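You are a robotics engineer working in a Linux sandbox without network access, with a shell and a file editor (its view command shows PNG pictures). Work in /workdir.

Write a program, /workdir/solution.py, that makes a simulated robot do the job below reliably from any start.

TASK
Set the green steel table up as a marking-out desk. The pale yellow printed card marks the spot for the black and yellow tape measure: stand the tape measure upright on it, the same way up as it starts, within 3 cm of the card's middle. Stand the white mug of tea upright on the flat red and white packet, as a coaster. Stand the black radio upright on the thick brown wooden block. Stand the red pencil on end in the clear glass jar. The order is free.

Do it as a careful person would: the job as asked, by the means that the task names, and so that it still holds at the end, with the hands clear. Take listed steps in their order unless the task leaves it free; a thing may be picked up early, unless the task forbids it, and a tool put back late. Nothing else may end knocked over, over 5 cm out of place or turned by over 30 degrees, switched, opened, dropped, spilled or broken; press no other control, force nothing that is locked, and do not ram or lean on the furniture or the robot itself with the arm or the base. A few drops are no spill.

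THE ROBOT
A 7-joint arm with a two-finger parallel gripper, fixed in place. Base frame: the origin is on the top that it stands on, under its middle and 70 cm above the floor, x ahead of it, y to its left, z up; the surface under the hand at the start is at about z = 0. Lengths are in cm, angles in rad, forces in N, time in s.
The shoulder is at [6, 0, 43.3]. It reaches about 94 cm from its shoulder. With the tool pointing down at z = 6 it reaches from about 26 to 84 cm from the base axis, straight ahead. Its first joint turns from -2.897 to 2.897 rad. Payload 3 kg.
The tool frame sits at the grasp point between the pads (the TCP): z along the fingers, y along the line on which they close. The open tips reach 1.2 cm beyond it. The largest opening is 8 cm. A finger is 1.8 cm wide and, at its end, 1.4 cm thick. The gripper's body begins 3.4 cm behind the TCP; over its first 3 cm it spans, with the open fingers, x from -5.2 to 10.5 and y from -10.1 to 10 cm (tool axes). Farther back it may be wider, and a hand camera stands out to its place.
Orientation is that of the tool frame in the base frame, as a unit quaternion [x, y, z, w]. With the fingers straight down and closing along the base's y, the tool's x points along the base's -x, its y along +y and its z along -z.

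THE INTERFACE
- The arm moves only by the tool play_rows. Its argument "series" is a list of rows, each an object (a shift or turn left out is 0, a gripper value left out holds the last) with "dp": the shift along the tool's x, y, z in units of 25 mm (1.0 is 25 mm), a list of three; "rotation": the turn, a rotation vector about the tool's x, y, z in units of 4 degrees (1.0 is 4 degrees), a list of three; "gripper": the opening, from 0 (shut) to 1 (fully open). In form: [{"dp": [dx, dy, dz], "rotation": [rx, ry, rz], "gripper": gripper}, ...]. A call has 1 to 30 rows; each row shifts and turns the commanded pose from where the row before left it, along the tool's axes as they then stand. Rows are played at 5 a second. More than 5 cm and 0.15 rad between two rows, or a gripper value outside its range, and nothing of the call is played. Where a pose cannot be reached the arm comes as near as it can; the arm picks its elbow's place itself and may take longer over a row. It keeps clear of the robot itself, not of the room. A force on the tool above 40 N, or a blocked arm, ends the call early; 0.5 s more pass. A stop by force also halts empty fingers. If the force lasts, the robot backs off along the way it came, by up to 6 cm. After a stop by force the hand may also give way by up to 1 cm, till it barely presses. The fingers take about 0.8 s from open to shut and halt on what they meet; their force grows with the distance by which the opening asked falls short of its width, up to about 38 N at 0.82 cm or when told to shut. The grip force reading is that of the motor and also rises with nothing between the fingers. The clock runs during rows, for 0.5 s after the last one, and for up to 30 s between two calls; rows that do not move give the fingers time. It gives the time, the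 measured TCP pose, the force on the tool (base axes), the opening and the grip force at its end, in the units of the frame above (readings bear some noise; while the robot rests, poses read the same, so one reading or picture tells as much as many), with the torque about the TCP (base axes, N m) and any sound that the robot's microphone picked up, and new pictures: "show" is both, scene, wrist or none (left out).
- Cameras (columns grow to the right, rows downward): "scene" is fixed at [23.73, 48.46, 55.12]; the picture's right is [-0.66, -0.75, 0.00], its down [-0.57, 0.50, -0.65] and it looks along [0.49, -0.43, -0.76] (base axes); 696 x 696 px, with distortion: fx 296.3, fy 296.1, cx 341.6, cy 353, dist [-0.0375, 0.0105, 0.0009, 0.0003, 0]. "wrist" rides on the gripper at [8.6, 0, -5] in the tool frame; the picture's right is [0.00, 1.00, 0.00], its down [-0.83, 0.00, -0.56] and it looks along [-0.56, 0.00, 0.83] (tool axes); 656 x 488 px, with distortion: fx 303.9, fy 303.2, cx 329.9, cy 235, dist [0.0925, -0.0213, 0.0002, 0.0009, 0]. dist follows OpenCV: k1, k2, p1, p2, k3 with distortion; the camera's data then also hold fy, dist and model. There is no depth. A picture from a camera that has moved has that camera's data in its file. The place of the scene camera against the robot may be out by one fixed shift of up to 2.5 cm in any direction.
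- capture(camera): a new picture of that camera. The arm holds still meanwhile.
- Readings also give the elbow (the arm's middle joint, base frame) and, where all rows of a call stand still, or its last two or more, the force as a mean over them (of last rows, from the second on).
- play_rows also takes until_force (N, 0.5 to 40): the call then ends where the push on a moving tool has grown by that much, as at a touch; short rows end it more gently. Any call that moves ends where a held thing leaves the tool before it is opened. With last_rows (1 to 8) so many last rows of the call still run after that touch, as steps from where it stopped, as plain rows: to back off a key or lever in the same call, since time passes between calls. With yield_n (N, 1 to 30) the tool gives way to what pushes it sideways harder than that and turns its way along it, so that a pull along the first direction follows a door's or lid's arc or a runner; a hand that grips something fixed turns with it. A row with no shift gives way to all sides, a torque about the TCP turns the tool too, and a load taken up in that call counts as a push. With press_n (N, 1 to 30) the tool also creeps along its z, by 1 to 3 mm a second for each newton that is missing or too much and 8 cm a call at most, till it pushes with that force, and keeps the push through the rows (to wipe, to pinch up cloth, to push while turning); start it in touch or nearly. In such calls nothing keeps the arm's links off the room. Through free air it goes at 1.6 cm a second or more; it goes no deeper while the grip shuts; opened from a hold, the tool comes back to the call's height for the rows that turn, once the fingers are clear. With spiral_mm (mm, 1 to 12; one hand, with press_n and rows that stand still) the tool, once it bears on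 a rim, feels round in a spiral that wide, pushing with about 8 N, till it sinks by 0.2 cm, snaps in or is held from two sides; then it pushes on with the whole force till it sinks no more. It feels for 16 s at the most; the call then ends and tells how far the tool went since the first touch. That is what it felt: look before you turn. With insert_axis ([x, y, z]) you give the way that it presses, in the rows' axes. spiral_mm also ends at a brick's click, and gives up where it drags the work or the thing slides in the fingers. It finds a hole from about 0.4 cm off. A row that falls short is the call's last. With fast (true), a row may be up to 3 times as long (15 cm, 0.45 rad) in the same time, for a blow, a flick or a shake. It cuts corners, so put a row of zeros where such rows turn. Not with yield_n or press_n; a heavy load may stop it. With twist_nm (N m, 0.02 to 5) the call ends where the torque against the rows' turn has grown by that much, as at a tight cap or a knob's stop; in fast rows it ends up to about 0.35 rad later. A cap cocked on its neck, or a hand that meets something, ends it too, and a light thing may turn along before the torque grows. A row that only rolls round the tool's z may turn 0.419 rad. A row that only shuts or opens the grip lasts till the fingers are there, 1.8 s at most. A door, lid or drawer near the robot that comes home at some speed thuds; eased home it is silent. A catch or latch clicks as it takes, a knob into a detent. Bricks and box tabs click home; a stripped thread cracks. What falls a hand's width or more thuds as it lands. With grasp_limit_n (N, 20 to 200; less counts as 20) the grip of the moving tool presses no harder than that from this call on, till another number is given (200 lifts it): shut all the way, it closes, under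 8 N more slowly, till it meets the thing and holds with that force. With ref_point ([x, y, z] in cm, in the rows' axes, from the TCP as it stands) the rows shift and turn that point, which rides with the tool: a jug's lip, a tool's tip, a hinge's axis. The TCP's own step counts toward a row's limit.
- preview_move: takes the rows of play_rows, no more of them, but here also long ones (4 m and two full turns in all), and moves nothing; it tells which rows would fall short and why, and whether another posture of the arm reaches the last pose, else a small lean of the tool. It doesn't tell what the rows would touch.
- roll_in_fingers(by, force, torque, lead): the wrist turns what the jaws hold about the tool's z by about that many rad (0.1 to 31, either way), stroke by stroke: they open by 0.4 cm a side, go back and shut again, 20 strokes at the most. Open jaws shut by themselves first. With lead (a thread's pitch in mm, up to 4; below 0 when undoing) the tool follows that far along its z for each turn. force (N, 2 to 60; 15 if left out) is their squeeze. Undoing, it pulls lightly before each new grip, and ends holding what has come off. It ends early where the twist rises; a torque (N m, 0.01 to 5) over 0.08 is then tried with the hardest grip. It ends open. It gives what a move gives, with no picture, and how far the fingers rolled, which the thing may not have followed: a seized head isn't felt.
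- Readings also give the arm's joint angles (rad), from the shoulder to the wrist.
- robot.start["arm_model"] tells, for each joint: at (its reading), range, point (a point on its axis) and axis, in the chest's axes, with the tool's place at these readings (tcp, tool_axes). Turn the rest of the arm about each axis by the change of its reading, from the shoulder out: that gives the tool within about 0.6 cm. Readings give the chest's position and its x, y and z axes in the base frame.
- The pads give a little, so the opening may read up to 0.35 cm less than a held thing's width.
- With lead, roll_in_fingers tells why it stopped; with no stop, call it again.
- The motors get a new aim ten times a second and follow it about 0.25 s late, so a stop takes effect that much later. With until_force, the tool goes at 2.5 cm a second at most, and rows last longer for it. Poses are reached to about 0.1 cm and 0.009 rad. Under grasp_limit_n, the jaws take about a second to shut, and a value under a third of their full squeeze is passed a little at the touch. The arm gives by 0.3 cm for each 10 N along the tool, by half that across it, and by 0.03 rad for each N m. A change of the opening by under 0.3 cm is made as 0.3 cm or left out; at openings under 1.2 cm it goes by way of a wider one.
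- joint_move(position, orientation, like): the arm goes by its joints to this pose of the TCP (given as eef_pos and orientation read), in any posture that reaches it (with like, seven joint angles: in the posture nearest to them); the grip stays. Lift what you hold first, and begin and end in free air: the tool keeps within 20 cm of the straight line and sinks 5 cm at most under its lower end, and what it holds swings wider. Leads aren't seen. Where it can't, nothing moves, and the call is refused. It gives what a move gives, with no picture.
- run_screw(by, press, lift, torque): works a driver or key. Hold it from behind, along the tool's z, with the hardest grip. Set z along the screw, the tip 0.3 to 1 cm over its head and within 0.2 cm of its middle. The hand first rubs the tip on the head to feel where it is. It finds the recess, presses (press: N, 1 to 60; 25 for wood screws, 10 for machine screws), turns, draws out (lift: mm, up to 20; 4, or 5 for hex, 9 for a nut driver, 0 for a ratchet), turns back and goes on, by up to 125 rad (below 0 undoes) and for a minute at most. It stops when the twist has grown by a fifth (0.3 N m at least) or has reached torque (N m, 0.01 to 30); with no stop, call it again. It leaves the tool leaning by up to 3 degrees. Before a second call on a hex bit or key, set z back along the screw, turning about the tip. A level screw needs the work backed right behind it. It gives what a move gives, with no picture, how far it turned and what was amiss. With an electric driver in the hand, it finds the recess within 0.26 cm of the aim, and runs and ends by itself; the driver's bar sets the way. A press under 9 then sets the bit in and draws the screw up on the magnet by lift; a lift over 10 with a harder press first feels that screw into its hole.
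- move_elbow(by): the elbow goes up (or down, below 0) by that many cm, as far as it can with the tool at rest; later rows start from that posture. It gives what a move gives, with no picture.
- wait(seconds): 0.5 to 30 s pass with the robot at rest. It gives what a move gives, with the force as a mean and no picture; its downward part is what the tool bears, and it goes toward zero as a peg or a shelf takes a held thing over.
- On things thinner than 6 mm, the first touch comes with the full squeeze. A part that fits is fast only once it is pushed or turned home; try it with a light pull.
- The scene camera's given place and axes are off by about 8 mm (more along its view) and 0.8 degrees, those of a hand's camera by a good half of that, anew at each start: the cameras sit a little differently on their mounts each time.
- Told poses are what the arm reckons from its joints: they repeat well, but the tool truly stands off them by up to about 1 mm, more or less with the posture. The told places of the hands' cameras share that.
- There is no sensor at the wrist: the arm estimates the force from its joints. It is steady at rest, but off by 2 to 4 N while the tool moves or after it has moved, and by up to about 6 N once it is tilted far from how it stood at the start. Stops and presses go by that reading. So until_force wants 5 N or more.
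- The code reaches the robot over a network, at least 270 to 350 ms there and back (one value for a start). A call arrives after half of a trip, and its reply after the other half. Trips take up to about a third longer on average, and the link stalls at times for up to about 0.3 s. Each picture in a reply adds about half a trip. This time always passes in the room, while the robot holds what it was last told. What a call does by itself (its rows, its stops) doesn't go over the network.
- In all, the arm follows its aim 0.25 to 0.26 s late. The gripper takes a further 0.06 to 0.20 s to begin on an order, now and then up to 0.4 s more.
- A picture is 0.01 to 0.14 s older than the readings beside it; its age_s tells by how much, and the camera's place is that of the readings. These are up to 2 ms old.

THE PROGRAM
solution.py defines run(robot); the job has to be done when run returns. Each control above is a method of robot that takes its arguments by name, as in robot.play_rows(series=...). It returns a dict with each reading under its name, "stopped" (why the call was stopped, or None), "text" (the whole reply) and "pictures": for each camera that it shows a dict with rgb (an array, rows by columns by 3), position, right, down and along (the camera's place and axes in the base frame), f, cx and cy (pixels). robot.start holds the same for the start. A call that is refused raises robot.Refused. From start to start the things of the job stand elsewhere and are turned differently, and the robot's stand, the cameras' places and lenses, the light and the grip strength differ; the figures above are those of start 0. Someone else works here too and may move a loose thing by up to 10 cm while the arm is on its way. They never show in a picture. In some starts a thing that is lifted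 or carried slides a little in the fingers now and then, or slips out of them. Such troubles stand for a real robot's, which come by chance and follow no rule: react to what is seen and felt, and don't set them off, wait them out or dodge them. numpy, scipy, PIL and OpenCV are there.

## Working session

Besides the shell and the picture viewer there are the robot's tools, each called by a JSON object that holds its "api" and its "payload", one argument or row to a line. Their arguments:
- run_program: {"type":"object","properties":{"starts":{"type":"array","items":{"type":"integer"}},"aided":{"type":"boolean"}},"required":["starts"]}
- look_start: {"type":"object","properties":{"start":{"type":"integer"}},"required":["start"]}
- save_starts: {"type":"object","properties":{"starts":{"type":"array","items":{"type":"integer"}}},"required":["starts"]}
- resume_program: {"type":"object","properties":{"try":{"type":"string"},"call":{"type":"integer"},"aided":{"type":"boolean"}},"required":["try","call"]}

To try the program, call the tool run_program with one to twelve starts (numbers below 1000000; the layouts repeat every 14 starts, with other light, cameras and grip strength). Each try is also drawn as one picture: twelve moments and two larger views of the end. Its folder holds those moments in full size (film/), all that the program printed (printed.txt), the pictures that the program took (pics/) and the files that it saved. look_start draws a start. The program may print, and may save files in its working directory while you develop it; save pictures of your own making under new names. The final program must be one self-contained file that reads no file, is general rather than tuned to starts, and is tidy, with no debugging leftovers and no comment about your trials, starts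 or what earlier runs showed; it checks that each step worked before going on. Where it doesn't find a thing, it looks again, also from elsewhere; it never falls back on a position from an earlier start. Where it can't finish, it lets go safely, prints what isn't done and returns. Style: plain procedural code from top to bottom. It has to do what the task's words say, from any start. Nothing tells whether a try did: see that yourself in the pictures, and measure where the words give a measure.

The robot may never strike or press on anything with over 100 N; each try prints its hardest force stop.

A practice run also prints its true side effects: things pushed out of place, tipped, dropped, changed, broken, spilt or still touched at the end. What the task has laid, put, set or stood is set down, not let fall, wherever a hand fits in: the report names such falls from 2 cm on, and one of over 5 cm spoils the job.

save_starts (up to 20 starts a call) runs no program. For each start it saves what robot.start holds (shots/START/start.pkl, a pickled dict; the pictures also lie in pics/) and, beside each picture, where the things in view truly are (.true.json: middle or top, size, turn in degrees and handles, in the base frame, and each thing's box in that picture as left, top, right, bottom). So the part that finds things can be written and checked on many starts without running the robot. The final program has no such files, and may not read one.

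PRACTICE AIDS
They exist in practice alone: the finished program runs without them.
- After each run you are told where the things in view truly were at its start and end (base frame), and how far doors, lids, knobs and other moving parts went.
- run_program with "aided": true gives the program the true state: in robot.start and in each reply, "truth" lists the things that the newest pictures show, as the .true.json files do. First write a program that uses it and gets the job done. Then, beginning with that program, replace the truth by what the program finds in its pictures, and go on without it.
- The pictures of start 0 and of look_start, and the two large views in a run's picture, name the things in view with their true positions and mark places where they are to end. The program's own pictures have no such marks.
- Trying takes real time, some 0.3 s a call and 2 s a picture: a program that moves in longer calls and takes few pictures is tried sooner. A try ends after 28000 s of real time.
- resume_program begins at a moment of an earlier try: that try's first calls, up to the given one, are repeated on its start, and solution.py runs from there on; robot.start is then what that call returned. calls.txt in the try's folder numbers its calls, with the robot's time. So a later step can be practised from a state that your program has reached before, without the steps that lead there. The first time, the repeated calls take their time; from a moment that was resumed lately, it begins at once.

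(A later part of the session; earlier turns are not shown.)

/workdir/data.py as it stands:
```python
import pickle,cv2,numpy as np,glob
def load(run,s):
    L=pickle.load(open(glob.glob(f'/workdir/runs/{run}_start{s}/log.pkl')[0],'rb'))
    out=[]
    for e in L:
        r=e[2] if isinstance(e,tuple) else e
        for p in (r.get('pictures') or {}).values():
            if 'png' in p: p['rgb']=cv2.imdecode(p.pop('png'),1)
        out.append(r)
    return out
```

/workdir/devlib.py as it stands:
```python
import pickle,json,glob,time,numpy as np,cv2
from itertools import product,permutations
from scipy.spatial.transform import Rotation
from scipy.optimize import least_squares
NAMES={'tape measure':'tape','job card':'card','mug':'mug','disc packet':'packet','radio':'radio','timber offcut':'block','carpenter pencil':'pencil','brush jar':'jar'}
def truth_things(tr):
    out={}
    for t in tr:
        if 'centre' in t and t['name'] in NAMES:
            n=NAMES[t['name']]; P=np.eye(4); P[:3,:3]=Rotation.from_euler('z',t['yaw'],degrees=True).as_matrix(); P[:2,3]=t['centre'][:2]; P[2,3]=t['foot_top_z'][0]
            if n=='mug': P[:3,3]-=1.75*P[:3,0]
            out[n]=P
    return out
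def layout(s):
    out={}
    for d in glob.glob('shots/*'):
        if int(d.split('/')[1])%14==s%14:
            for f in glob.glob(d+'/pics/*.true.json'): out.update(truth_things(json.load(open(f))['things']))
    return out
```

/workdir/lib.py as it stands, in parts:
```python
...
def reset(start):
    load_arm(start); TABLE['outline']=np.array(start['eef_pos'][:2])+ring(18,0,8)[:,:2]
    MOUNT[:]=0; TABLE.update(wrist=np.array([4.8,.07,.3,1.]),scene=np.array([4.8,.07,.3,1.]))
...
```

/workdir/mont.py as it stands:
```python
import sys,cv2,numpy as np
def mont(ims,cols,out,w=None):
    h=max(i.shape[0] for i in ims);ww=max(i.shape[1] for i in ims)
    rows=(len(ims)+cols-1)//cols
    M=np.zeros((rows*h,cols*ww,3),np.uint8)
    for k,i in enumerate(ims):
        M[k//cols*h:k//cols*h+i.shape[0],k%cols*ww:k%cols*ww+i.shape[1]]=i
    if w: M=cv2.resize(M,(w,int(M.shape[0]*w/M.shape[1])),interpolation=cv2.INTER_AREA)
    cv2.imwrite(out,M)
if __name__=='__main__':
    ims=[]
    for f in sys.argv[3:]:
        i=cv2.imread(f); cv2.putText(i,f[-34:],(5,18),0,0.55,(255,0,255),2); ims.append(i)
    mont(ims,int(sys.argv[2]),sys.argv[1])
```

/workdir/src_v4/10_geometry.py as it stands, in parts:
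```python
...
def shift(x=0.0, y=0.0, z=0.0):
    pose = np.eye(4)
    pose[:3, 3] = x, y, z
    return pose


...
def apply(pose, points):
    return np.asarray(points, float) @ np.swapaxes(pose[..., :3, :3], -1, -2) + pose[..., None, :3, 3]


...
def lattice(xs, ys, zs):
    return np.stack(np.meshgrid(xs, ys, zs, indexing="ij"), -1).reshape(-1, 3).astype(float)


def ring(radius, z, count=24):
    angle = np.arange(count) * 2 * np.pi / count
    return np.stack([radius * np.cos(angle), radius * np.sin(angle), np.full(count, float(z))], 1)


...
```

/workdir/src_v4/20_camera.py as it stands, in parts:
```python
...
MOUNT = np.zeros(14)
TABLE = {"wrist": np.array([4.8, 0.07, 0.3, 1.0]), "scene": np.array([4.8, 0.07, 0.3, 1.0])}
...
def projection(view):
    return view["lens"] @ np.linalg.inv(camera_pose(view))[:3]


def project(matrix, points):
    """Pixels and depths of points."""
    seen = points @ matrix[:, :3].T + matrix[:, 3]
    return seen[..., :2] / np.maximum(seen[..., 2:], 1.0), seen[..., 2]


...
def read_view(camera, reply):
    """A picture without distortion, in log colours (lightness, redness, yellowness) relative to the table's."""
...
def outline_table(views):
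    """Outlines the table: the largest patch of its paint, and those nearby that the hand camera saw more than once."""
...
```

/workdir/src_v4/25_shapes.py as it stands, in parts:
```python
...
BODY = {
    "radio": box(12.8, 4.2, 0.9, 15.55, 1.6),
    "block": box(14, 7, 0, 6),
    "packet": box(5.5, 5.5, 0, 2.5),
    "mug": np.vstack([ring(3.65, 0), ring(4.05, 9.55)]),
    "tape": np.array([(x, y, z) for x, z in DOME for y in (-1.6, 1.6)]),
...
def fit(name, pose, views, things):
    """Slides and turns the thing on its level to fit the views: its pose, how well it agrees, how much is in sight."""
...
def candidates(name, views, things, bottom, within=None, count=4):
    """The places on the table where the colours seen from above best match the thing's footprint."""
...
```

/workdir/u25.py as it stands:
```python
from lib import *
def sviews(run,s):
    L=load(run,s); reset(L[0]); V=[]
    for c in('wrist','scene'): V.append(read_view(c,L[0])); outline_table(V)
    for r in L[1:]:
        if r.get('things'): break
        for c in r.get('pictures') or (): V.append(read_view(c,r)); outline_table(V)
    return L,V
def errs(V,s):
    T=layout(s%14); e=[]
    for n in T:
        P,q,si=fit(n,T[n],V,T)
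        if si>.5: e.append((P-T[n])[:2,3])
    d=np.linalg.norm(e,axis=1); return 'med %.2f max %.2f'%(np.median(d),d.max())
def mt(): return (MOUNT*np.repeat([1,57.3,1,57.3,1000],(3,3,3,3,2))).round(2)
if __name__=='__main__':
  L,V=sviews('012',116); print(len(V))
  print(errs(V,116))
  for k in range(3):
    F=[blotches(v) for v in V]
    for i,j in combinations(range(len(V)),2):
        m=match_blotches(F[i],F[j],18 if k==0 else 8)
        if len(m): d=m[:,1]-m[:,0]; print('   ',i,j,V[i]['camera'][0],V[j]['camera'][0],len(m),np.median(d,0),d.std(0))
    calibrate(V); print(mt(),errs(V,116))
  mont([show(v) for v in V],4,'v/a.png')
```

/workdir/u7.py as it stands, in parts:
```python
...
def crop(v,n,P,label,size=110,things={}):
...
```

```bash
cd /workdir && python rep.py 020 | cut -c1-900; grep -n -A75 'PLAN pencil' runs/020_start155/dev.txt | sed 's/ q \[.*\]//' | cut -c1-150 | head -130
```

```text
151 : pencil->jar c5.3 dz-0.17 OK | mug->packet c2.9 dz0.30 OK | radio->block c3.8 dz-0.24 OK | tape->card c0.4 dz-0.08 OK |
152 : pencil->jar c3.3 nopick FAIL | pencil->jar c3.0 dz-0.15 OK | mug->packet c2.0 dz1.28 OK | radio->block c7.8 dz0.31 OK | tape->card c0.5 SLID NOCARRY dz1.57 ANEW None len9 {track(side) mug UNSURE q0.52 s1.11 (44.2 -45.0 2.5 y-16)} dz1.13 FAIL | tape->card c0.5 dz0.06 OK |
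153 : pencil->jar c3.9 {LOCATE pencil False} dz0.01 OK | radio->block c2.8 dz0.30 OK | mug->packet c5.9 dz0.20 OK | tape->card c0.5 dz-0.02 OK |
155 : pencil->jar c4.1 nopick FAIL | pencil->jar c4.1 NOCARRY dz0.85 ANEW None len16 dz-0.02 FAIL | pencil->jar c3.2 {track jar UNSURE q0.25 s0.38 (13.6 -16.7 0.0 y0)} NOCARRY dz0.57 ANEW None len15 dz-0.07 {track(side) radio sure q0.54 s0.67 (37.0 11.8 0.0 y116)} FAIL | pencil->jar c3.3 {track(side) radio sure q0.62 s1.19 (36.5 10.9 0.0 y114)} dz2.03 OK | tape->card c0.5 dz-0.06 OK | mug->packet c2.1 dz0.16 OK | radio->block c2.0 dz-0.22 OK |
156 : pencil->jar c4.5 dz-0.23 OK | mug->packet c3.3 dz0.22 OK | radio->block c1.8 dz-0.29 OK | tape->card c5.7 {track(side) mug UNSURE q0.70 s0.67 (79.8 30.2 2.5 y-75)} dz0.03 OK |
157 : {LOCATE card False} {LOCATE card False} {LOCATE card False} {LOCATE card False} {LOCATE card False} {LOCATE card False} {LOCATE card False} {LOCATE card False} {LOCATE card False} {LOCATE card False} {LOCATE card False} {LOCATE card False} {LOCATE card False} {track(side) block UNSURE q0.23 s0.84 (39.4 57.7 0.0 y166)} {LOCATE card False} {LOCATE card False} {LOCATE card False} {LOCATE card False} {LOCATE card False} {LOCATE card False} {LOCATE card False} {LOCATE card False} {LOCATE card False} {LOCATE card False} {LOCATE card False} {LOCATE card False} {LOCATE card False} {LOCATE card False} {LOCATE card False} {LOCATE card False} {LOCATE card False} {LOCATE card False} {track(side) block UNSURE q0.19 s0.91 (39.4 57.7 0.0 y166)} {track(side) jar sure q0.65 s1.00 (55.2 35.5 0.0 y0)} {LOCATE card False} {LOCATE card False} {LOCATE card False} {LOCATE card False} {LOCATE card False} 
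159 : pencil->jar c3.4 NOCARRY dz10.56 ANEW jar len2 dz0.05 OK | radio->block c5.7 dz-0.31 OK | tape->card c0.5 {track(side) packet sure q0.64 s1.44 (43.8 37.3 0.0 y60)} dz-0.01 OK | mug->packet c3.6 SLID NOCARRY dz-0.98 ANEW None len4 dz0.25 FAIL | mug->packet c1.7 SLID NOCARRY dz-0.98 ANEW None len4 dz0.12 FAIL | mug->packet c1.8 dz0.44 OK |
161 : {LOCATE card False} radio->block c3.3 dz0.45 OK | pencil->jar c6.4 dz0.22 OK | mug->packet c1.7 dz0.16 OK | tape->card c1.2 SLID NOCARRY dz1.56 ANEW None len6 dz0.01 FAIL | tape->card c0.5 SLID NOCARRY dz1.51 ANEW None len4 dz0.04 FAIL | tape->card c0.4 dz0.04 OK |
163 : pencil->jar c3.5 dz-0.33 OK | radio->block c1.8 dz-0.27 OK | mug->packet c4.5 dz0.15 OK | tape->card c0.4 dz-0.01 OK |
164 : radio->block c1.2 dz-0.28 OK | pencil->jar c5.2 dz-0.08 OK | mug->packet c2.5 dz0.20 OK | tape->card c0.7 dz-0.02 OK |
22:PLAN pencil->jar c4.1 g[4.7 0.  1.6] ax[-0.26  0.   -0.97] lift11 place(13.3 -18.4 10.6 y-75)
23-   #14 play_ 13  t56 [31.54, -29.55, 10.45] F [-0.1, 0.4, 0.6] gap 2.88
24-   #15 play_ 1 both t57 [31.53, -29.54, 10.47] F [-0.2, 0.4, 0.5] gap 2.88
25-  track pencil sure q1.00 s1.00 (26.0 -28.2 0.0 y-14)
26-   #16 play_ 8  t60 [31.03, -29.42, 5.66] F [0.9, 0.1, 0.7] gap 2.88
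27-   #17 play_ 1 both t62 [31.04, -29.42, 5.68] F [0.9, 0.0, 0.7] gap 2.88
28-  LOCATE pencil True (27.0 -34.9 0.0 y-13)
29-  track pencil sure q0.00 s0.94 (27.0 -34.9 0.0 y-13)
30-PICK pencil False
31-JOB pencil try 1 in_place False cpu 59
32-   #18 play_ 18  t96 [34.51, -30.89, 39.95] F [0.4, -0.8, -2.3] gap 2.88
33-   #19 joint 0  t97 [34.74, -36.67, 39.96] F [2.2, 0.4, -1.0] gap 2.88
34:PLAN pencil->jar c4.1 g[4.7 0.  1.6] ax[-0.26  0.   -0.97] lift11 place(13.0 -18.4 10.6 y-90)
35-   #21 play_ 13  t101 [32.67, -36.21, 10.5] F [0.6, -0.2, 0.2] gap 2.88
36-   #22 play_ 1 both t102 [32.63, -36.21, 10.54] F [0.9, 0.2, -0.3] gap 2.88
37-  track pencil sure q1.00 s1.00 (27.0 -34.9 0.0 y-13)
38-   #23 play_ 8  t106 [32.12, -36.05, 5.67] F [1.4, 0.1, 0.9] gap 2.88
39-   #24 play_ 1 both t106 [32.11, -36.04, 5.69] F [1.3, 0.1, 0.9] gap 2.88
40-  track pencil sure q1.00 s0.94 (27.0 -34.9 0.0 y-13)
41-   #25 play_ 7  t110 [31.52, -35.93, 1.49] F [-0.3, 0.0, 0.8] gap 2.88
42-   #26 play_ 1 both t111 [31.54, -35.95, 1.54] F [-0.6, 0.3, 0.3] gap 2.88
43-  track pencil sure q1.00 s0.88 (27.0 -34.9 0.0 y-13)
44-   #27 play_ 3  t113 [31.54, -35.95, 1.53] F [-0.6, 0.3, 0.3] gap 1.2
45-PICK pencil True
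46-   #28 play_ 4  t114 [31.55, -35.95, 2.99] F [1.2, -1.1, -1.3] gap 1.2
47-   #29 play_ 21  t119 [25.95, -27.61, 8.36] F [0.4, -3.0, 0.6] gap 1.2
48-   #30 play_ 21  t124 [18.63, -21.41, 11.41] F [2.7, -1.1, -2.5] gap 1.2
49-   #31 play_ 1 both t125 [18.64, -21.41, 11.41] F [2.8, -1.2, -2.4] gap 1.2
50-  track jar sure q0.59 s0.30 (13.7 -15.8 0.0 y0)
51-CARRY pencil->jar False dz 0.85
52-ANEW None len16
53-   #32 play_ 27  t133 [28.56, -33.52, 3.04] F [-0.9, -2.4, -0.8] gap 1.2
54-   #33 play_ 1 both t134 [28.55, -33.52, 3.05] F [-0.9, -2.4, -0.8] gap 1.2
55-   #34 play_ 2  t136 [28.55, -33.52, 3.05] F [-0.9, -2.4, -0.9] gap 1.2
56-   #35 play_ 1 both t137 [28.55, -33.52, 3.05] F [-0.8, -2.4, -0.9] gap 1.2
57-   #36 play_ 19  t140 [28.54, -33.54, 1.54] F [-0.5, -2.0, 1.4] gap 1.2 stopped in row 13: the force on the tool changed by as much as was asked
58-   #37 play_ 1 both t141 [28.54, -33.55, 1.54] F [-0.5, -1.9, 1.4] gap 1.2
59-CARRY pencil->None True dz -0.02
60-   #38 play_ 3  t143 [28.54, -33.55, 1.53] F [-0.7, -1.9, 1.2] gap 2.9
61-   #39 play_ 7  t146 [28.85, -33.02, 5.68] F [-1.4, -0.8, -1.3] gap 2.9
62-   #40 play_ 18  t150 [32.05, -32.83, 40.04] F [0.4, -0.9, -2.6] gap 2.9
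63-   #41 joint 0  t152 [23.83, -39.14, 39.98] F [1.0, -0.5, -1.6] gap 2.9
64-   #42 play_ 1 both t153 [23.85, -39.12, 40.0] F [0.9, -0.4, -1.4] gap 2.9
65-  track pencil sure q1.00 s1.00 (26.5 -37.6 0.0 y64)
66-JOB pencil try 2 in_place False cpu 111
67-   #43 joint 0  t185 [18.21, -40.16, 40.02] F [1.4, -0.4, -0.1] gap 2.9
68-   #44 play_ 1 both t186 [18.2, -40.18, 40.02] F [0.7, 0.3, -0.5] gap 2.9
69-  track jar sure q0.75 s0.64 (13.6 -16.7 0.0 y0)
70-   #45 joint 0  t190 [31.99, -32.98, 39.99] F [-1.0, -1.5, -1.0] gap 2.9
71:PLAN pencil->jar c3.2 g[4.7 0.  1.6] ax[-0.26  0.   -0.97] lift11 place(13.6 -17.9 10.6 y-90)
72-   #47 play_ 13  t193 [29.0, -32.35, 10.48] F [0.5, -1.4, 1.3] gap 2.9
73-   #48 play_ 1 both t194 [28.99, -32.35, 10.51] F [0.6, -1.5, 1.4] gap 2.9
74-  track pencil sure q0.99 s1.16 (26.4 -37.7 0.0 y64)
75-   #49 play_ 8  t198 [28.7, -33.03, 5.75] F [-1.4, -2.5, 0.1] gap 2.9
76-   #50 play_ 1 both t199 [28.7, -33.02, 5.75] F [-1.4, -2.4, 0.2] gap 2.9
77-  track pencil sure q1.00 s0.94 (26.4 -37.7 0.0 y64)
78-   #51 play_ 7  t202 [28.53, -33.5, 1.44] F [-0.2, -2.0, 0.4] gap 2.9
79-   #52 play_ 1 both t203 [28.53, -33.52, 1.46] F [-0.2, -2.1, 0.4] gap 2.9
80-  track pencil sure q1.00 s0.86 (26.4 -37.8 0.0 y64)
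81-   #53 play_ 3  t205 [28.53, -33.52, 1.46] F [-0.2, -2.1, 0.5] gap 1.23
82-PICK pencil True
83-   #54 play_ 4  t207 [28.48, -33.5, 3.0] F [1.1, -1.8, -2.1] gap 1.23
84-   #55 play_ 26  t213 [19.98, -20.89, 11.13] F [1.2, 0.5, -1.2] gap 1.23
85-   #56 play_ 1 both t214 [19.98, -20.9, 11.13] F [1.3, 0.5, -1.2] gap 1.23
86-  track jar UNSURE q0.25 s0.38 (13.6 -16.7 0.0 y0)
87-CARRY pencil->jar False dz 0.57
88-ANEW None len15
89-   #57 play_ 25  t221 [28.62, -33.11, 3.01] F [-1.9, -1.7, 1.0] gap 1.23
90-   #58 play_ 1 both t222 [28.61, -33.11, 3.02] F [-1.8, -1.8, 1.0] gap 1.23
91-   #59 play_ 2  t224 [28.61, -33.11, 3.02] F [-1.9, -1.8, 1.0] gap 1.23
92-   #60 play_ 1 both t225 [28.61, -33.11, 3.02] F [-1.8, -1.9, 1.0] gap 1.23
93-   #61 play_ 19  t229 [28.6, -33.03, 1.49] F [-0.1, -1.8, 2.2] gap 1.23 stopped in row 13: the force on the tool changed by as much as was asked
94-   #62 play_ 1 both t230 [28.6, -33.03, 1.49] F [0.0, -1.7, 2.0] gap 1.23
95-CARRY pencil->None True dz -0.07
96-   #63 play_ 3  t232 [28.6, -33.03, 1.48] F [0.0, -1.9, 1.6] gap 2.92
97-   #64 play_ 7  t235 [28.63, -32.54, 5.68] F [-0.5, -2.1, -1.4] gap 2.92
98-   #65 play_ 19  t239 [31.76, -33.26, 40.01] F [-1.0, -0.8, -2.7] gap 2.92
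99-   #66 joint 0  t241 [25.26, -39.25, 40.03] F [1.0, -1.5, 3.2] gap 2.92
100-   #67 play_ 1 both t242 [25.27, -39.26, 39.99] F [0.5, -1.6, 3.1] gap 2.92
101-  track(side) radio sure q0.54 s0.67 (37.0 11.8 0.0 y116)
102-  track pencil sure q1.00 s1.00 (27.9 -37.6 0.0 y82)
103-JOB pencil try 3 in_place False cpu 154
104-   #68 joint 0  t276 [30.25, -34.3, 40.05] F [-0.6, -0.8, -0.5] gap 2.92
105:PLAN pencil->jar c3.3 g[4.5 0.  1.4] ax[-0.09  0.   -1.  ] lift11 place(13.6 -17.7 10.4 y90)
106-   #70 play_ 14  t280 [28.71, -32.77, 10.41] F [-0.9, 1.4, 2.0] gap 2.92
107-   #71 play_ 1 both t281 [28.69, -32.76, 10.43] F [-1.0, 1.5, 2.0] gap 2.92
108-  track pencil sure q1.00 s1.53 (28.0 -37.8 0.0 y82)
109-   #72 play_ 8  t285 [28.67, -33.14, 5.69] F [0.2, -1.2, 0.5] gap 2.92
110-   #73 play_ 1 both t286 [28.66, -33.14, 5.7] F [0.2, -1.2, 0.6] gap 2.92
111-  track pencil sure q1.00 s1.42 (28.0 -37.9 0.0 y82)
112-   #74 play_ 7  t289 [28.65, -33.41, 1.47] F [-0.3, 0.1, 1.5] gap 2.92
113-   #75 play_ 1 both t290 [28.64, -33.39, 1.47] F [-0.4, 0.2, 1.3] gap 2.92
114-  track pencil sure q0.95 s1.36 (28.0 -37.9 0.0 y82)
115-   #76 play_ 3  t292 [28.64, -33.39, 1.48] F [-0.3, 0.3, 1.6] gap 1.2
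116-PICK pencil True
117-   #77 play_ 4  t294 [28.65, -33.41, 3.0] F [1.3, -1.3, -0.9] gap 1.2
118-   #78 play_ 25  t300 [17.57, -23.12, 11.02] F [3.2, -2.5, -1.7] gap 1.2
119-   #79 play_ 1 both t301 [17.58, -23.12, 11.02] F [3.2, -2.6, -1.6] gap 1.2
120-  track(side) radio sure q0.62 s1.19 (36.5 10.9 0.0 y114)
121-  track jar sure q0.52 s0.58 (13.2 -17.5 0.0 y0)
122-   #80 play_ 6  t304 [17.61, -23.13, 10.26] F [0.9, 0.3, 0.6] gap 1.2
123-   #81 play_ 15  t308 [17.57, -23.12, 20.51] F [1.4, -1.2, -1.2] gap 1.2
124-   #82 play_ 12  t311 [13.62, -17.76, 21.03] F [4.1, -2.5, -1.5] gap 1.2
125-   #83 play_ 1 both t312 [13.62, -17.76, 21.04] F [4.1, -2.5, -1.5] gap 1.2
126-  track jar sure q0.00 s0.00 (13.2 -17.5 0.0 y0)
127-   #84 play_ 12  t317 [13.22, -18.59, 12.61] F [1.2, 0.0, 2.3] gap 1.2
128-   #85 play_ 24  t319 [13.19, -18.6, 12.42] F [2.9, 0.1, 1.6] gap 1.2 stopped in row 4: the force on the tool changed by as much as was asked
129-   #86 play_ 1 both t320 [13.19, -18.6, 12.42] F [2.8, 0.1, 1.3] gap 1.2
130-  LOCATE pencil True (13.5 -18.5 5.7 y-90)
131-  track jar sure q0.00 s0.00 (13.2 -17.5 0.0 y0)
132-CARRY pencil->jar True dz 2.03
133-   #87 play_ 3  t323 [13.19, -18.59, 12.41] F [2.6, 0.3, -0.1] gap 2.9
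134-   #88 play_ 7  t325 [13.2, -21.42, 15.51] F [1.5, 0.5, -2.6] gap 2.9
135-   #89 play_ 18  t330 [15.46, -41.07, 39.88] F [1.8, 1.4, -0.8] gap 2.9
136-   #90 joint 0  t334 [-30.85, -20.16, 39.99] F [0.2, -3.0, -3.1] gap 2.9
137-   #91 play_ 1 both t335 [-30.85, -20.16, 39.99] F [0.1, -3.0, -3.0] gap 2.9
138-  LOCATE pencil True (14.1 -18.7 5.3 y-76)
139-  track pencil sure q0.00 s0.00 (14.1 -18.7 5.3 y-76)
140-JOB pencil try 4 in_place True cpu 213
141-   #92 joint 0  t361 [30.85, -61.16, 39.96] F [-1.5, -0.5, 1.2] gap 2.9
142-PLAN tape->card c0.5 g[-0.   0.   4.5] ax[ 0.  0. -1.] lift2 place(51.4 -39.6 4.6 y-163)
143-   #94 play_ 12  t365 [32.23, -64.72, 13.52] F [-0.9, -0.1, -1.1] gap 6.2
144-   #95 play_ 1 both t366 [32.23, -64.71, 13.53] F [-0.9, -0.2, -1.1] gap 6.2
145-  track tape sure q0.94 s1.00 (32.3 -64.8 0.0 y-1)
146-   #96 play_ 8  t369 [32.29, -64.82, 8.7] F [1.5, -1.2, -0.2] gap 6.2
147-   #97 play_ 1 both t370 [32.3, -64.83, 8.72] F [1.5, -1.2, -0.3] gap 6.2
148-  track tape sure q0.95 s1.00 (32.3 -64.8 0.0 y-0)
149-   #98 play_ 7  t373 [32.26, -64.79, 4.44] F [1.9, 0.0, 1.5] gap 6.2
150-   #99 play_ 1 both t374 [32.27, -64.81, 4.47] F [2.0, 0.0, 1.6] gap 6.2
151-  track tape sure q0.99 s0.83 (32.4 -64.8 0.0 y-1)
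```

View /workdir/runs/020_start155/film.png

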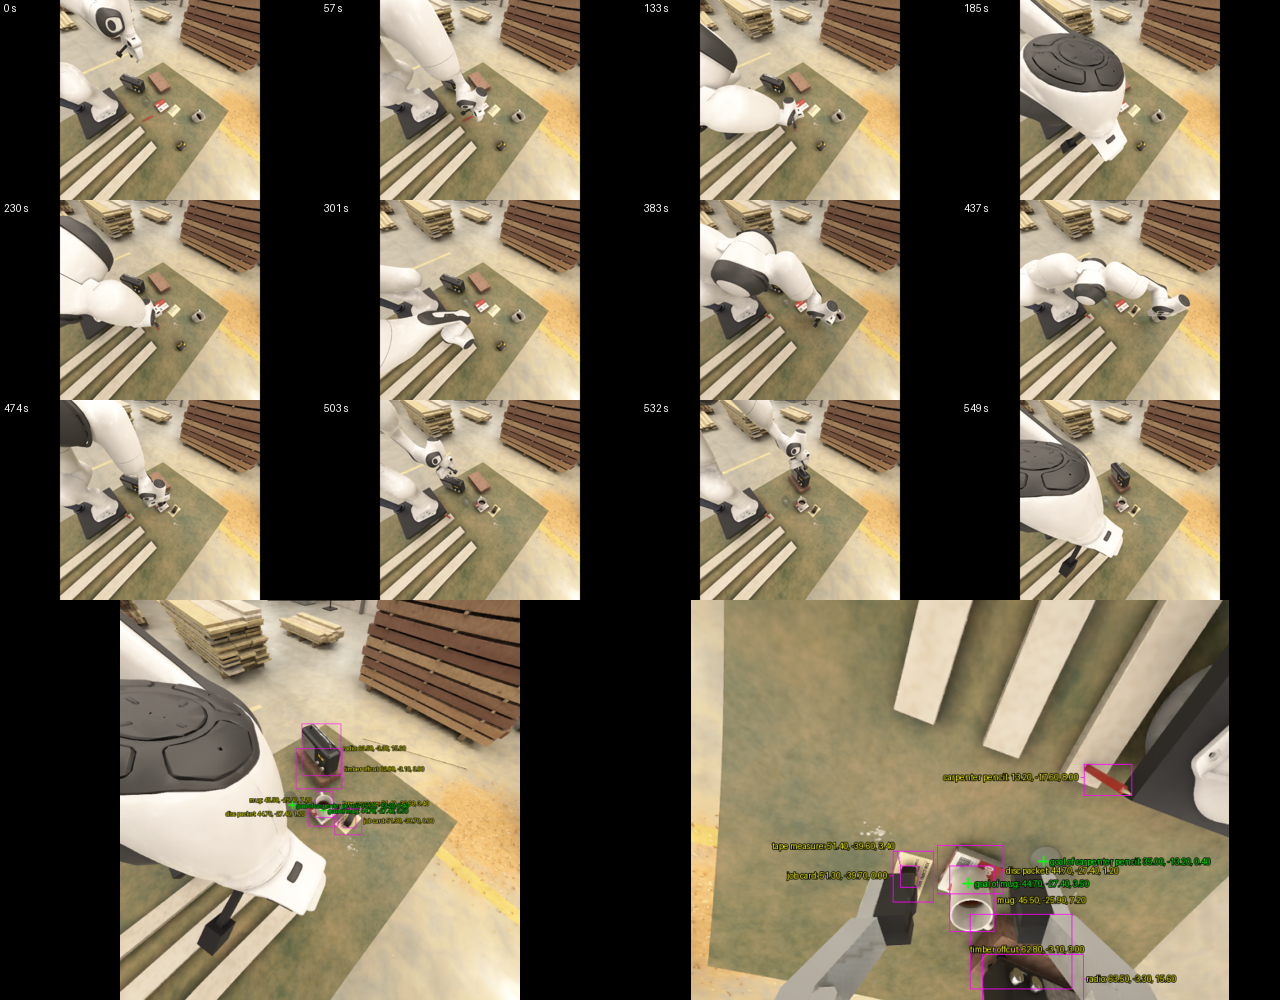

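```bash
cd /workdir && sed -n 12,21p runs/020_start155/dev.txt | cut -c1-150; cat > u52.py <<'E'
from u25 import *
from u7 import crop
ims=[]
for run,s,n,P in (('020',155,'jar',shift(35,-13.2)),('020',155,'jar',shift(13.3,-17.2)),('020',157,'card',None),('020',161,'card',None)):
    L,V=sviews(run,s); M,T0,_=pickle.load(open(f'runs/{run}_start{s}/state.pkl','rb')); MOUNT[:]=M
    T=layout(s%14); T.pop(n,0) if P is not None else 0; P=T[n] if P is None else P; o=[]; print(s,TABLE['wrist'],TABLE['scene'],fit(n,P,V,T)[1:],[(p[:2,3],np.round(fit(n,p,V,T)[1:],2)) for p in candidates(n,V,T,0.)])
    for v in V:
        _,q,si=fit(n,P,[v],T)
        if si>.3:
            px,_=project(projection(v),apply(P,lattice(np.linspace(-5.5,5.5,12),(-3.1,3.1),(0.1,)) if n=='card' else ring(2,.3)))
            c=np.median(v['colour'][np.clip(px[:,1].astype(int),0,v['free'].shape[0]-1),np.clip(px[:,0].astype(int),0,v['free'].shape[1]-1)],0)
            print('  ',v['camera'],'%.2f'%q,c); o.append(crop(v,n,P,'%d %s q%.2f'%(s,v['camera'][0],q),70))
    o=[x for x in o if x is not None]
    ims+=(o+[o[-1]*0]*8)[:7]
mont(ims,14,'v/a.png')
E
OMP_NUM_THREADS=1 python u52.py
```

```text
MOUNT 9 [0.1, 0.15, 0.38, -0.28, -0.1, 0.74, -2.19, -0.81, -0.07, -0.15, 0.78, -0.06, -0.48, -0.21]
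  LOCATE radio True (36.6 10.9 0.0 y115)
  LOCATE block True (62.8 -2.9 0.0 y82)
  LOCATE packet True (44.9 -27.3 0.0 y-3)
  LOCATE mug True (61.4 -59.3 0.0 y33)
  LOCATE tape True (32.3 -64.7 0.0 y-3)
  LOCATE card True (51.4 -39.6 0.0 y2)
  LOCATE pencil True (25.9 -28.2 0.0 y-14)
  LOCATE jar True (13.0 -17.2 0.0 y0)
   #12 joint 0  t52 [34.35, -31.01, 40.03] F [0.8, 1.2, -0.8] gap 8.0 q [-0.7, -0.2, -0.0, 2.4, -0.1, 1.2, -0.5]
155 [    4.92     0.08     0.35 10871.93] [   4.87    0.1     0.39 6293.22] (np.float64(0.9290600299194768), 6.515625) [(array([ 35. , -13.5]), array([0.93, 6.52])), (array([ -7. , -81.5]), array([0.49, 1.  ])), (array([ 13. , -17.5]), array([0.94, 1.62])), (array([-11.5, -81.5]), array([0.35, 1.  ]))]
   wrist 0.48 [-0.2  -0.06 -0.15]
   scene 1.07 [-0.19 -0.06 -0.16]
   wrist 0.89 [-0.11 -0.05 -0.15]
   wrist 1.18 [-0.15 -0.04 -0.15]
   wrist 0.63 [-0.16 -0.04 -0.15]
   scene 1.13 [-0.14 -0.06 -0.17]
   wrist 1.20 [-0.25 -0.06 -0.16]
155 [    4.92     0.08     0.35 10871.93] [   4.87    0.1     0.39 6293.22] (np.float64(0.9424021851439819), 1.625) [(array([ 35. , -13.5]), array([0.93, 6.52])), (array([ -7. , -81.5]), array([0.49, 1.  ])), (array([ 13. , -17.5]), array([0.94, 1.62])), (array([-11.5, -81.5]), array([0.35, 1.  ]))]
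   scene 0.87 [ 0.34  0.   -0.17]
   wrist 1.10 [ 0.41 -0.   -0.19]
   scene 0.87 [ 0.42  0.   -0.19]
157 [    5.16     0.08     0.36 14379.69] [    4.62     0.06     0.35 10133.3 ] (np.float64(0.44907096252111317), 9.5) [(array([112.5,  -3.5]), array([0.46, 5.23])), (array([73., 67.]), array([0.27, 5.02])), (array([23.5, 29.5]), array([0., 0.])), (array([109.5,  -6.5]), array([0.41, 5.73]))]
   wrist 0.08 [ 0.53 -0.08 -0.35]
   scene 1.30 [ 0.63  0.01 -0.07]
   scene 1.30 [ 0.63  0.01 -0.08]
   wrist 0.01 [ 0.39 -0.08 -0.37]
   wrist 0.01 [ 0.41 -0.08 -0.37]
   wrist 0.01 [ 0.4  -0.08 -0.36]
   wrist 0.03 [ 0.39 -0.08 -0.35]
   wrist 0.08 [ 0.41 -0.08 -0.35]
   wrist 0.10 [ 0.3  -0.08 -0.35]
   scene 1.30 [ 0.63  0.01 -0.08]
161 [    4.98     0.05     0.29 13290.33] [   4.91    0.04    0.29 5226.61] (np.float64(1.1262675772161315), 8.0) [(array([ 61.5, -15.5]), array([1.13, 8.  ])), (array([46. , 26.5]), array([0.56, 7.09])), (array([-11. ,  81.5]), array([0.9 , 2.59])), (array([-3. , 73.5]), array([0.82, 2.83]))]
   wrist 0.68 [ 0.57 -0.03 -0.23]
   scene 1.30 [ 0.6  -0.03 -0.16]
   scene 1.30 [ 0.63 -0.03 -0.17]
   wrist 0.97 [ 0.54 -0.04 -0.21]
   wrist 1.23 [ 0.56 -0.04 -0.19]
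   wrist 1.13 [ 0.56 -0.04 -0.2 ]
   wrist 1.29 [ 0.57 -0.04 -0.16]
   scene 1.30 [ 0.63 -0.04 -0.18]
```

View /workdir/v/a.png

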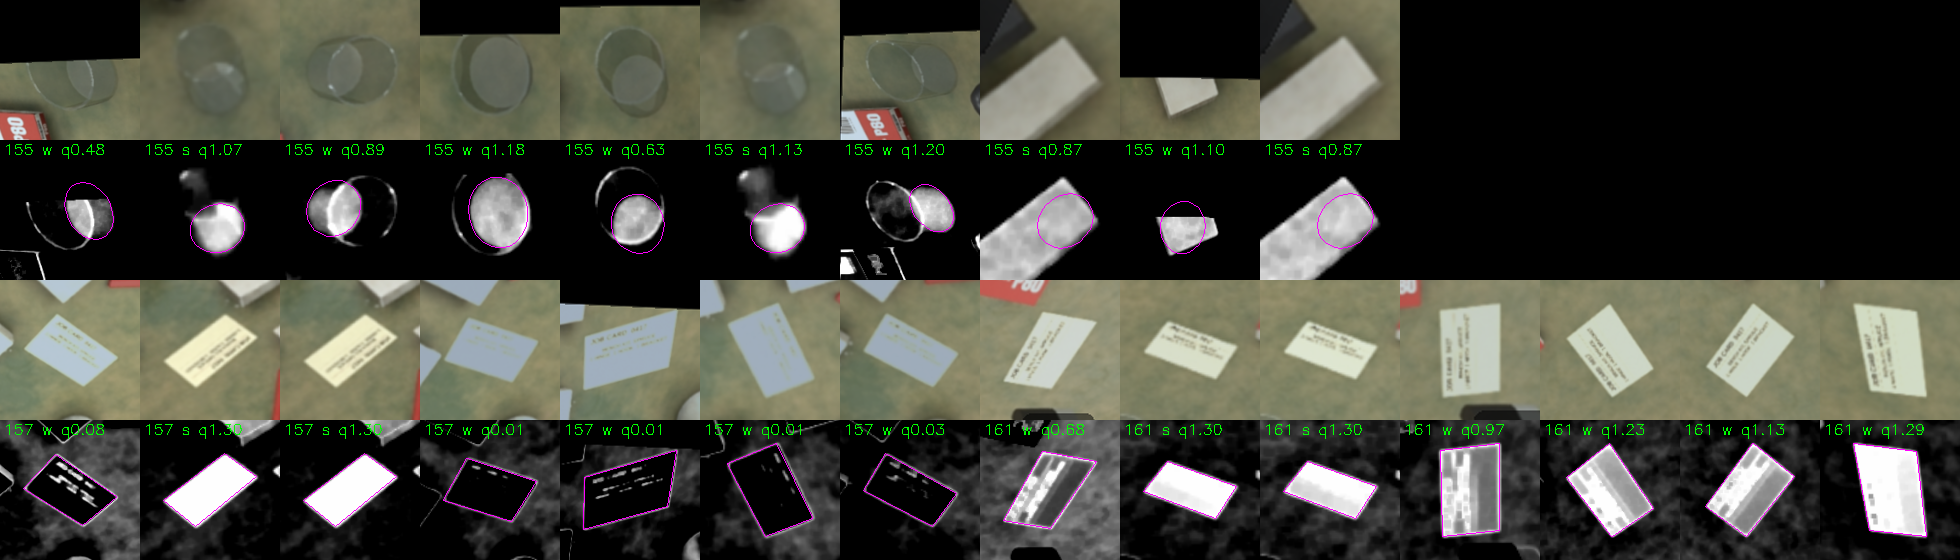

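{"api": "save_starts", "payload": {
  "starts": [5001,5002,5003,5004,5005,5006,5007,5008,5009,5010,5011,5012,5013,5014,5015,5016,5017,5018,5019,5020]
}}

```text
shots/5001: start.pkl, pics/000_scene.true.json, pics/000_wrist.true.json
shots/5002: start.pkl, pics/000_scene.true.json, pics/000_wrist.true.json
shots/5003: start.pkl, pics/000_scene.true.json, pics/000_wrist.true.json
shots/5004: start.pkl, pics/000_scene.true.json, pics/000_wrist.true.json
shots/5005: start.pkl, pics/000_scene.true.json, pics/000_wrist.true.json
shots/5006: start.pkl, pics/000_scene.true.json, pics/000_wrist.true.json
shots/5007: start.pkl, pics/000_scene.true.json, pics/000_wrist.true.json
shots/5008: start.pkl, pics/000_scene.true.json, pics/000_wrist.true.json
shots/5009: start.pkl, pics/000_scene.true.json, pics/000_wrist.true.json
shots/5010: start.pkl, pics/000_scene.true.json, pics/000_wrist.true.json
shots/5011: start.pkl, pics/000_scene.true.json, pics/000_wrist.true.json
shots/5012: start.pkl, pics/000_scene.true.json, pics/000_wrist.true.json
shots/5013: start.pkl, pics/000_scene.true.json, pics/000_wrist.true.json
shots/5014: start.pkl, pics/000_scene.true.json, pics/000_wrist.true.json
shots/5015: start.pkl, pics/000_scene.true.json, pics/000_wrist.true.json
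shots/5016: start.pkl, pics/000_scene.true.json, pics/000_wrist.true.json
shots/5017: start.pkl, pics/000_scene.true.json, pics/000_wrist.true.json
shots/5018: start.pkl, pics/000_scene.true.json, pics/000_wrist.true.json
shots/5019: start.pkl, pics/000_scene.true.json, pics/000_wrist.true.json
shots/5020: start.pkl, pics/000_scene.true.json, pics/000_wrist.true.json
```

```bash
cd /workdir && ls shots | tr '\n' ' '
```

```text
0 1 10 11 12 13 14 15 16 17 18 19 2 3 4 5 5001 5002 5003 5004 5005 5006 5007 5008 5009 5010 5011 5012 5013 5014 5015 5016 5017 5018 5019 5020 6 7 8 9 
```

{"api": "save_starts", "payload": {
  "starts": [5021,5022,5023,5024,5025,5026,5027,5028,5029,5030,5031,5032,5033,5034,5035,5036,5037,5038,5039,5040]
}}

```text
shots/5021: start.pkl, pics/000_scene.true.json, pics/000_wrist.true.json
shots/5022: start.pkl, pics/000_scene.true.json, pics/000_wrist.true.json
shots/5023: start.pkl, pics/000_scene.true.json, pics/000_wrist.true.json
shots/5024: start.pkl, pics/000_scene.true.json, pics/000_wrist.true.json
shots/5025: start.pkl, pics/000_scene.true.json, pics/000_wrist.true.json
shots/5026: start.pkl, pics/000_scene.true.json, pics/000_wrist.true.json
shots/5027: start.pkl, pics/000_scene.true.json, pics/000_wrist.true.json
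shots/5028: start.pkl, pics/000_scene.true.json, pics/000_wrist.true.json
shots/5029: start.pkl, pics/000_scene.true.json, pics/000_wrist.true.json
shots/5030: start.pkl, pics/000_scene.true.json, pics/000_wrist.true.json
shots/5031: start.pkl, pics/000_scene.true.json, pics/000_wrist.true.json
shots/5032: start.pkl, pics/000_scene.true.json, pics/000_wrist.true.json
shots/5033: start.pkl, pics/000_scene.true.json, pics/000_wrist.true.json
shots/5034: start.pkl, pics/000_scene.true.json, pics/000_wrist.true.json
shots/5035: start.pkl, pics/000_scene.true.json, pics/000_wrist.true.json
shots/5036: start.pkl, pics/000_scene.true.json, pics/000_wrist.true.json
shots/5037: start.pkl, pics/000_scene.true.json, pics/000_wrist.true.json
shots/5038: start.pkl, pics/000_scene.true.json, pics/000_wrist.true.json
shots/5039: start.pkl, pics/000_scene.true.json, pics/000_wrist.true.json
shots/5040: start.pkl, pics/000_scene.true.json, pics/000_wrist.true.json
```

{"api": "save_starts", "payload": {
  "starts": [5041,5042,5043,5044,5045,5046,5047,5048,5049,5050,5051,5052,5053,5054,5055,5056,5057,5058,5059,5060]
}}

```text
shots/5041: start.pkl, pics/000_scene.true.json, pics/000_wrist.true.json
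shots/5042: start.pkl, pics/000_scene.true.json, pics/000_wrist.true.json
shots/5043: start.pkl, pics/000_scene.true.json, pics/000_wrist.true.json
shots/5044: start.pkl, pics/000_scene.true.json, pics/000_wrist.true.json
shots/5045: start.pkl, pics/000_scene.true.json, pics/000_wrist.true.json
shots/5046: start.pkl, pics/000_scene.true.json, pics/000_wrist.true.json
shots/5047: start.pkl, pics/000_scene.true.json, pics/000_wrist.true.json
shots/5048: start.pkl, pics/000_scene.true.json, pics/000_wrist.true.json
shots/5049: start.pkl, pics/000_scene.true.json, pics/000_wrist.true.json
shots/5050: start.pkl, pics/000_scene.true.json, pics/000_wrist.true.json
shots/5051: start.pkl, pics/000_scene.true.json, pics/000_wrist.true.json
shots/5052: start.pkl, pics/000_scene.true.json, pics/000_wrist.true.json
shots/5053: start.pkl, pics/000_scene.true.json, pics/000_wrist.true.json
shots/5054: start.pkl, pics/000_scene.true.json, pics/000_wrist.true.json
shots/5055: start.pkl, pics/000_scene.true.json, pics/000_wrist.true.json
shots/5056: start.pkl, pics/000_scene.true.json, pics/000_wrist.true.json
shots/5057: start.pkl, pics/000_scene.true.json, pics/000_wrist.true.json
shots/5058: start.pkl, pics/000_scene.true.json, pics/000_wrist.true.json
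shots/5059: start.pkl, pics/000_scene.true.json, pics/000_wrist.true.json
shots/5060: start.pkl, pics/000_scene.true.json, pics/000_wrist.true.json
```

{"api": "save_starts", "payload": {
  "starts": [5061,5062,5063,5064,5065,5066,5067,5068,5069,5070,5071,5072,5073,5074,5075,5076,5077,5078,5079,5080]
}}

```text
shots/5061: start.pkl, pics/000_scene.true.json, pics/000_wrist.true.json
shots/5062: start.pkl, pics/000_scene.true.json, pics/000_wrist.true.json
shots/5063: start.pkl, pics/000_scene.true.json, pics/000_wrist.true.json
shots/5064: start.pkl, pics/000_scene.true.json, pics/000_wrist.true.json
shots/5065: start.pkl, pics/000_scene.true.json, pics/000_wrist.true.json
shots/5066: start.pkl, pics/000_scene.true.json, pics/000_wrist.true.json
shots/5067: start.pkl, pics/000_scene.true.json, pics/000_wrist.true.json
shots/5068: start.pkl, pics/000_scene.true.json, pics/000_wrist.true.json
shots/5069: start.pkl, pics/000_scene.true.json, pics/000_wrist.true.json
shots/5070: start.pkl, pics/000_scene.true.json, pics/000_wrist.true.json
shots/5071: start.pkl, pics/000_scene.true.json, pics/000_wrist.true.json
shots/5072: start.pkl, pics/000_scene.true.json, pics/000_wrist.true.json
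shots/5073: start.pkl, pics/000_scene.true.json, pics/000_wrist.true.json
shots/5074: start.pkl, pics/000_scene.true.json, pics/000_wrist.true.json
shots/5075: start.pkl, pics/000_scene.true.json, pics/000_wrist.true.json
shots/5076: start.pkl, pics/000_scene.true.json, pics/000_wrist.true.json
shots/5077: start.pkl, pics/000_scene.true.json, pics/000_wrist.true.json
shots/5078: start.pkl, pics/000_scene.true.json, pics/000_wrist.true.json
shots/5079: start.pkl, pics/000_scene.true.json, pics/000_wrist.true.json
shots/5080: start.pkl, pics/000_scene.true.json, pics/000_wrist.true.json
```

{"api": "save_starts", "payload": {
  "starts": [5081,5082,5083,5084,5085,5086,5087,5088,5089,5090,5091,5092,5093,5094,5095,5096,5097,5098,5099,5100]
}}

```text
shots/5081: start.pkl, pics/000_scene.true.json, pics/000_wrist.true.json
shots/5082: start.pkl, pics/000_scene.true.json, pics/000_wrist.true.json
shots/5083: start.pkl, pics/000_scene.true.json, pics/000_wrist.true.json
shots/5084: start.pkl, pics/000_scene.true.json, pics/000_wrist.true.json
shots/5085: start.pkl, pics/000_scene.true.json, pics/000_wrist.true.json
shots/5086: start.pkl, pics/000_scene.true.json, pics/000_wrist.true.json
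shots/5087: start.pkl, pics/000_scene.true.json, pics/000_wrist.true.json
shots/5088: start.pkl, pics/000_scene.true.json, pics/000_wrist.true.json
shots/5089: start.pkl, pics/000_scene.true.json, pics/000_wrist.true.json
shots/5090: start.pkl, pics/000_scene.true.json, pics/000_wrist.true.json
shots/5091: start.pkl, pics/000_scene.true.json, pics/000_wrist.true.json
shots/5092: start.pkl, pics/000_scene.true.json, pics/000_wrist.true.json
shots/5093: start.pkl, pics/000_scene.true.json, pics/000_wrist.true.json
shots/5094: start.pkl, pics/000_scene.true.json, pics/000_wrist.true.json
shots/5095: start.pkl, pics/000_scene.true.json, pics/000_wrist.true.json
shots/5096: start.pkl, pics/000_scene.true.json, pics/000_wrist.true.json
shots/5097: start.pkl, pics/000_scene.true.json, pics/000_wrist.true.json
shots/5098: start.pkl, pics/000_scene.true.json, pics/000_wrist.true.json
shots/5099: start.pkl, pics/000_scene.true.json, pics/000_wrist.true.json
shots/5100: start.pkl, pics/000_scene.true.json, pics/000_wrist.true.json
```

```bash
cd /workdir && cat > u53.py <<'E'
# colour rules on many start pictures
from u7 import *
LAY={k:layout(k) for k in range(14)}
JAR={1:(35,-13.2),2:(64.7,45.9),3:(55.6,35.3),6:(61.3,39.2),11:(39,-23)}
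for k,p in JAR.items(): LAY[k].setdefault('jar',shift(*p))
def shot(s):
    st=pickle.load(open(f'shots/{s}/start.pkl','rb')); reset(st); V=[]
    for c in('wrist','scene'): V.append(read_view(c,st)); outline_table(V)
    V=[read_view(c,st) for c in ('wrist','scene')]
    return st,V
SH=sorted(int(d) for d in os.listdir('shots'))
if __name__=='__main__':
  R=[]
  for s in SH[int(sys.argv[1])::2]:
    st,V=shot(s); T=LAY[s%14]
    for v in V:
        row=dict(s=s,cam=v['camera'],table=TABLE[v['camera']].copy(),area=cv2.contourArea(TABLE['outline'].astype(np.float32)))
        for n in T:
            P,q,si=fit(n,T[n],[v],T); P,q,si=fit(n,P,[v],T)
            if si>.6: row[n]=(q,si,P)
        R.append(row)
  pickle.dump(R,open('v/r%s.pkl'%sys.argv[1],'wb'))
E
cat > u54.py <<'E'
from lib import *
R=pickle.load(open('v/r0.pkl','rb'))+pickle.load(open('v/r1.pkl','rb'))
for c in ('wrist','scene'):
    t=np.array([r['table'] for r in R if r['cam']==c]); print(c,[np.percentile(t[:,k],(0,3,50,97,100)).round(2).tolist() for k in range(3)])
    for n in BODY:
        q=sorted((round(float(r[n][0]),2),r['s']) for r in R if r['cam']==c and n in r)
        if q: print('  ',n,len(q),'med',q[len(q)//2][0],q[:6])
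E
export OMP_NUM_THREADS=1; (python u53.py 0 &  python u53.py 1; wait); python u54.py
```

```text
wrist [[4.56, 4.66, 4.81, 4.99, 5.05], [-0.08, -0.03, 0.04, 0.09, 0.15], [0.12, 0.17, 0.27, 0.37, 0.44]]
   radio 18 med 0.83 [(0.49, 5001), (0.62, 5072), (0.64, 5054), (0.65, 14), (0.71, 5068), (0.76, 5082)]
   block 65 med 1.0 [(0.82, 4), (0.84, 5011), (0.88, 5061), (0.89, 5096), (0.91, 5073), (0.93, 5026)]
   packet 105 med 0.98 [(0.77, 5009), (0.86, 5074), (0.9, 5046), (0.92, 5018), (0.93, 5083), (0.93, 5088)]
   mug 58 med 0.91 [(0.58, 5064), (0.78, 5096), (0.79, 5059), (0.79, 5097), (0.81, 5008), (0.82, 5100)]
   tape 62 med 0.82 [(0.65, 5057), (0.68, 5023), (0.69, 5058), (0.71, 5044), (0.73, 5029), (0.74, 5002)]
   card 87 med 1.29 [(0.51, 5097), (0.98, 5083), (1.23, 5009), (1.24, 5079), (1.24, 5081), (1.25, 5051)]
   pencil 101 med 1.0 [(0.9, 5009), (0.98, 5093), (0.99, 3), (1.0, 0), (1.0, 1), (1.0, 2)]
   jar 98 med 1.21 [(0.39, 5061), (0.57, 5081), (0.66, 5037), (0.76, 5097), (0.77, 5079), (0.86, 5004)]
scene [[4.6, 4.68, 4.84, 4.98, 5.08], [-0.04, -0.02, 0.03, 0.1, 0.12], [0.15, 0.18, 0.27, 0.35, 0.39]]
   radio 109 med 0.85 [(0.54, 5055), (0.54, 5068), (0.57, 5017), (0.58, 5087), (0.59, 5097), (0.6, 5003)]
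   block 109 med 1.0 [(0.21, 5017), (0.21, 5073), (0.46, 3), (0.63, 5046), (0.73, 5038), (0.74, 1)]
   packet 114 med 0.97 [(0.02, 5073), (0.31, 5017), (0.34, 5001), (0.35, 5050), (0.35, 5080), (0.37, 5016)]
   mug 118 med 0.92 [(0.22, 5050), (0.49, 5068), (0.63, 5010), (0.63, 5073), (0.71, 5093), (0.76, 5049)]
   tape 109 med 0.86 [(0.13, 5043), (0.21, 18), (0.26, 5050), (0.32, 5016), (0.48, 5034), (0.61, 5020)]
   card 119 med 1.3 [(0.17, 5069), (0.19, 5050), (0.38, 5046), (0.57, 5043), (0.58, 5073), (0.73, 5017)]
   pencil 120 med 1.0 [(0.0, 5017), (0.0, 5050), (0.0, 5069), (0.0, 5073), (0.75, 5087), (0.8, 5054)]
   jar 117 med 1.16 [(0.0, 5017), (0.0, 5073), (0.22, 5074), (0.3, 3), (0.3, 5010), (0.34, 5094)]
```

```bash
cd /workdir && python - <<'E'
s=open('u53.py').read()
old=s[s.index("        for n in T:\n            P,q"):s.index("        R.append(row)")]
new='''        T=LAY[s%14]
        if (s,v['camera']) not in POSES:
            best=None
            for d in ([(0,0)] if v['camera']=='wrist' else list(product((0,-2.2,2.2),repeat=2))):
                TT={n:shift(*d)@T[n] for n in T}
                for k in range(2): F={n:fit(n,TT[n],[v],TT) for n in TT}; TT={n:F[n][0] for n in TT}
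                sc=sum(f[1] for f in F.values() if f[2]>.6)
                if best is None or sc>best[0]: best=(sc,TT)
                if min([f[1] for f in F.values() if f[2]>.6]+[1])>.7: break
            POSES[s,v['camera']]=best[1]
        T=POSES[s,v['camera']]
        for n in T:
            P,q,si=fit(n,T[n],[v],T)
            if si>.6: row[n]=(q,si,P)
'''
s=s.replace(old,new).replace("if __name__","POSES={}\nfor f in glob.glob('v/poses*.pkl'): POSES.update(pickle.load(open(f,'rb')))\nif __name__")
s+="  pickle.dump(POSES,open('v/poses%s.pkl'%sys.argv[1],'wb'))\n"
open('u53.py','w').write(s)
E
export OMP_NUM_THREADS=1; (python u53.py 0 &  python u53.py 1; wait); python u54.py | tail -9
cat > u55.py <<'E'
from u53 import *
ims=[]
for a in sys.argv[1:]:
    s,c,n=a.split(','); st,V=shot(int(s)); v=V[c=='s']; T=POSES[int(s),v['camera']]; P,q,si=fit(n,T[n],[v],T)
    ims.append(crop(v,n,P,'%s q%.2f'%(a[:9],q),75))
mont([i for i in ims if i is not None],12,'v/a.png')
E
```

```text
scene [[4.6, 4.68, 4.84, 4.98, 5.08], [-0.04, -0.02, 0.03, 0.1, 0.12], [0.15, 0.18, 0.27, 0.35, 0.39]]
   radio 109 med 0.85 [(0.53, 5097), (0.54, 5055), (0.57, 5068), (0.6, 5017), (0.64, 5006), (0.64, 5032)]
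   block 107 med 1.0 [(0.37, 5073), (0.69, 5046), (0.7, 3), (0.75, 5038), (0.77, 1), (0.78, 5039)]
   packet 115 med 0.97 [(0.66, 5073), (0.73, 3), (0.77, 5036), (0.89, 5047), (0.89, 5087), (0.89, 5097)]
   mug 117 med 0.91 [(0.63, 5010), (0.63, 5073), (0.71, 5093), (0.76, 5049), (0.79, 5021), (0.79, 5036)]
   tape 108 med 0.87 [(0.48, 5034), (0.61, 5020), (0.63, 5080), (0.65, 8), (0.67, 9), (0.69, 5038)]
   card 120 med 1.3 [(0.38, 5046), (1.25, 18), (1.25, 5002), (1.26, 5044), (1.26, 5086), (1.26, 5096)]
   pencil 120 med 1.0 [(0.85, 5073), (0.88, 5087), (0.91, 5045), (0.91, 5054), (0.92, 5068), (0.94, 5026)]
   jar 117 med 1.18 [(0.25, 5074), (0.37, 3), (0.44, 5021), (0.44, 5043), (0.52, 5059), (0.54, 5094)]
```

```bash
cd /workdir && OMP_NUM_THREADS=1 python u55.py 5001,w,radio 5072,w,radio 5097,s,radio 5055,s,radio 5068,s,radio 5017,s,radio 5073,s,block 5046,s,block 5073,s,packet 5009,w,packet 5064,w,mug 5010,s,mug 5034,s,tape 5057,w,tape 5097,w,card 5046,s,card 5061,w,jar 5081,w,jar 5037,w,jar 5097,w,jar 5079,w,jar 5074,s,jar 3,s,jar 5021,s,jar 5043,s,jar 5059,s,jar 5094,s,jar
```

```text
(no output)
```

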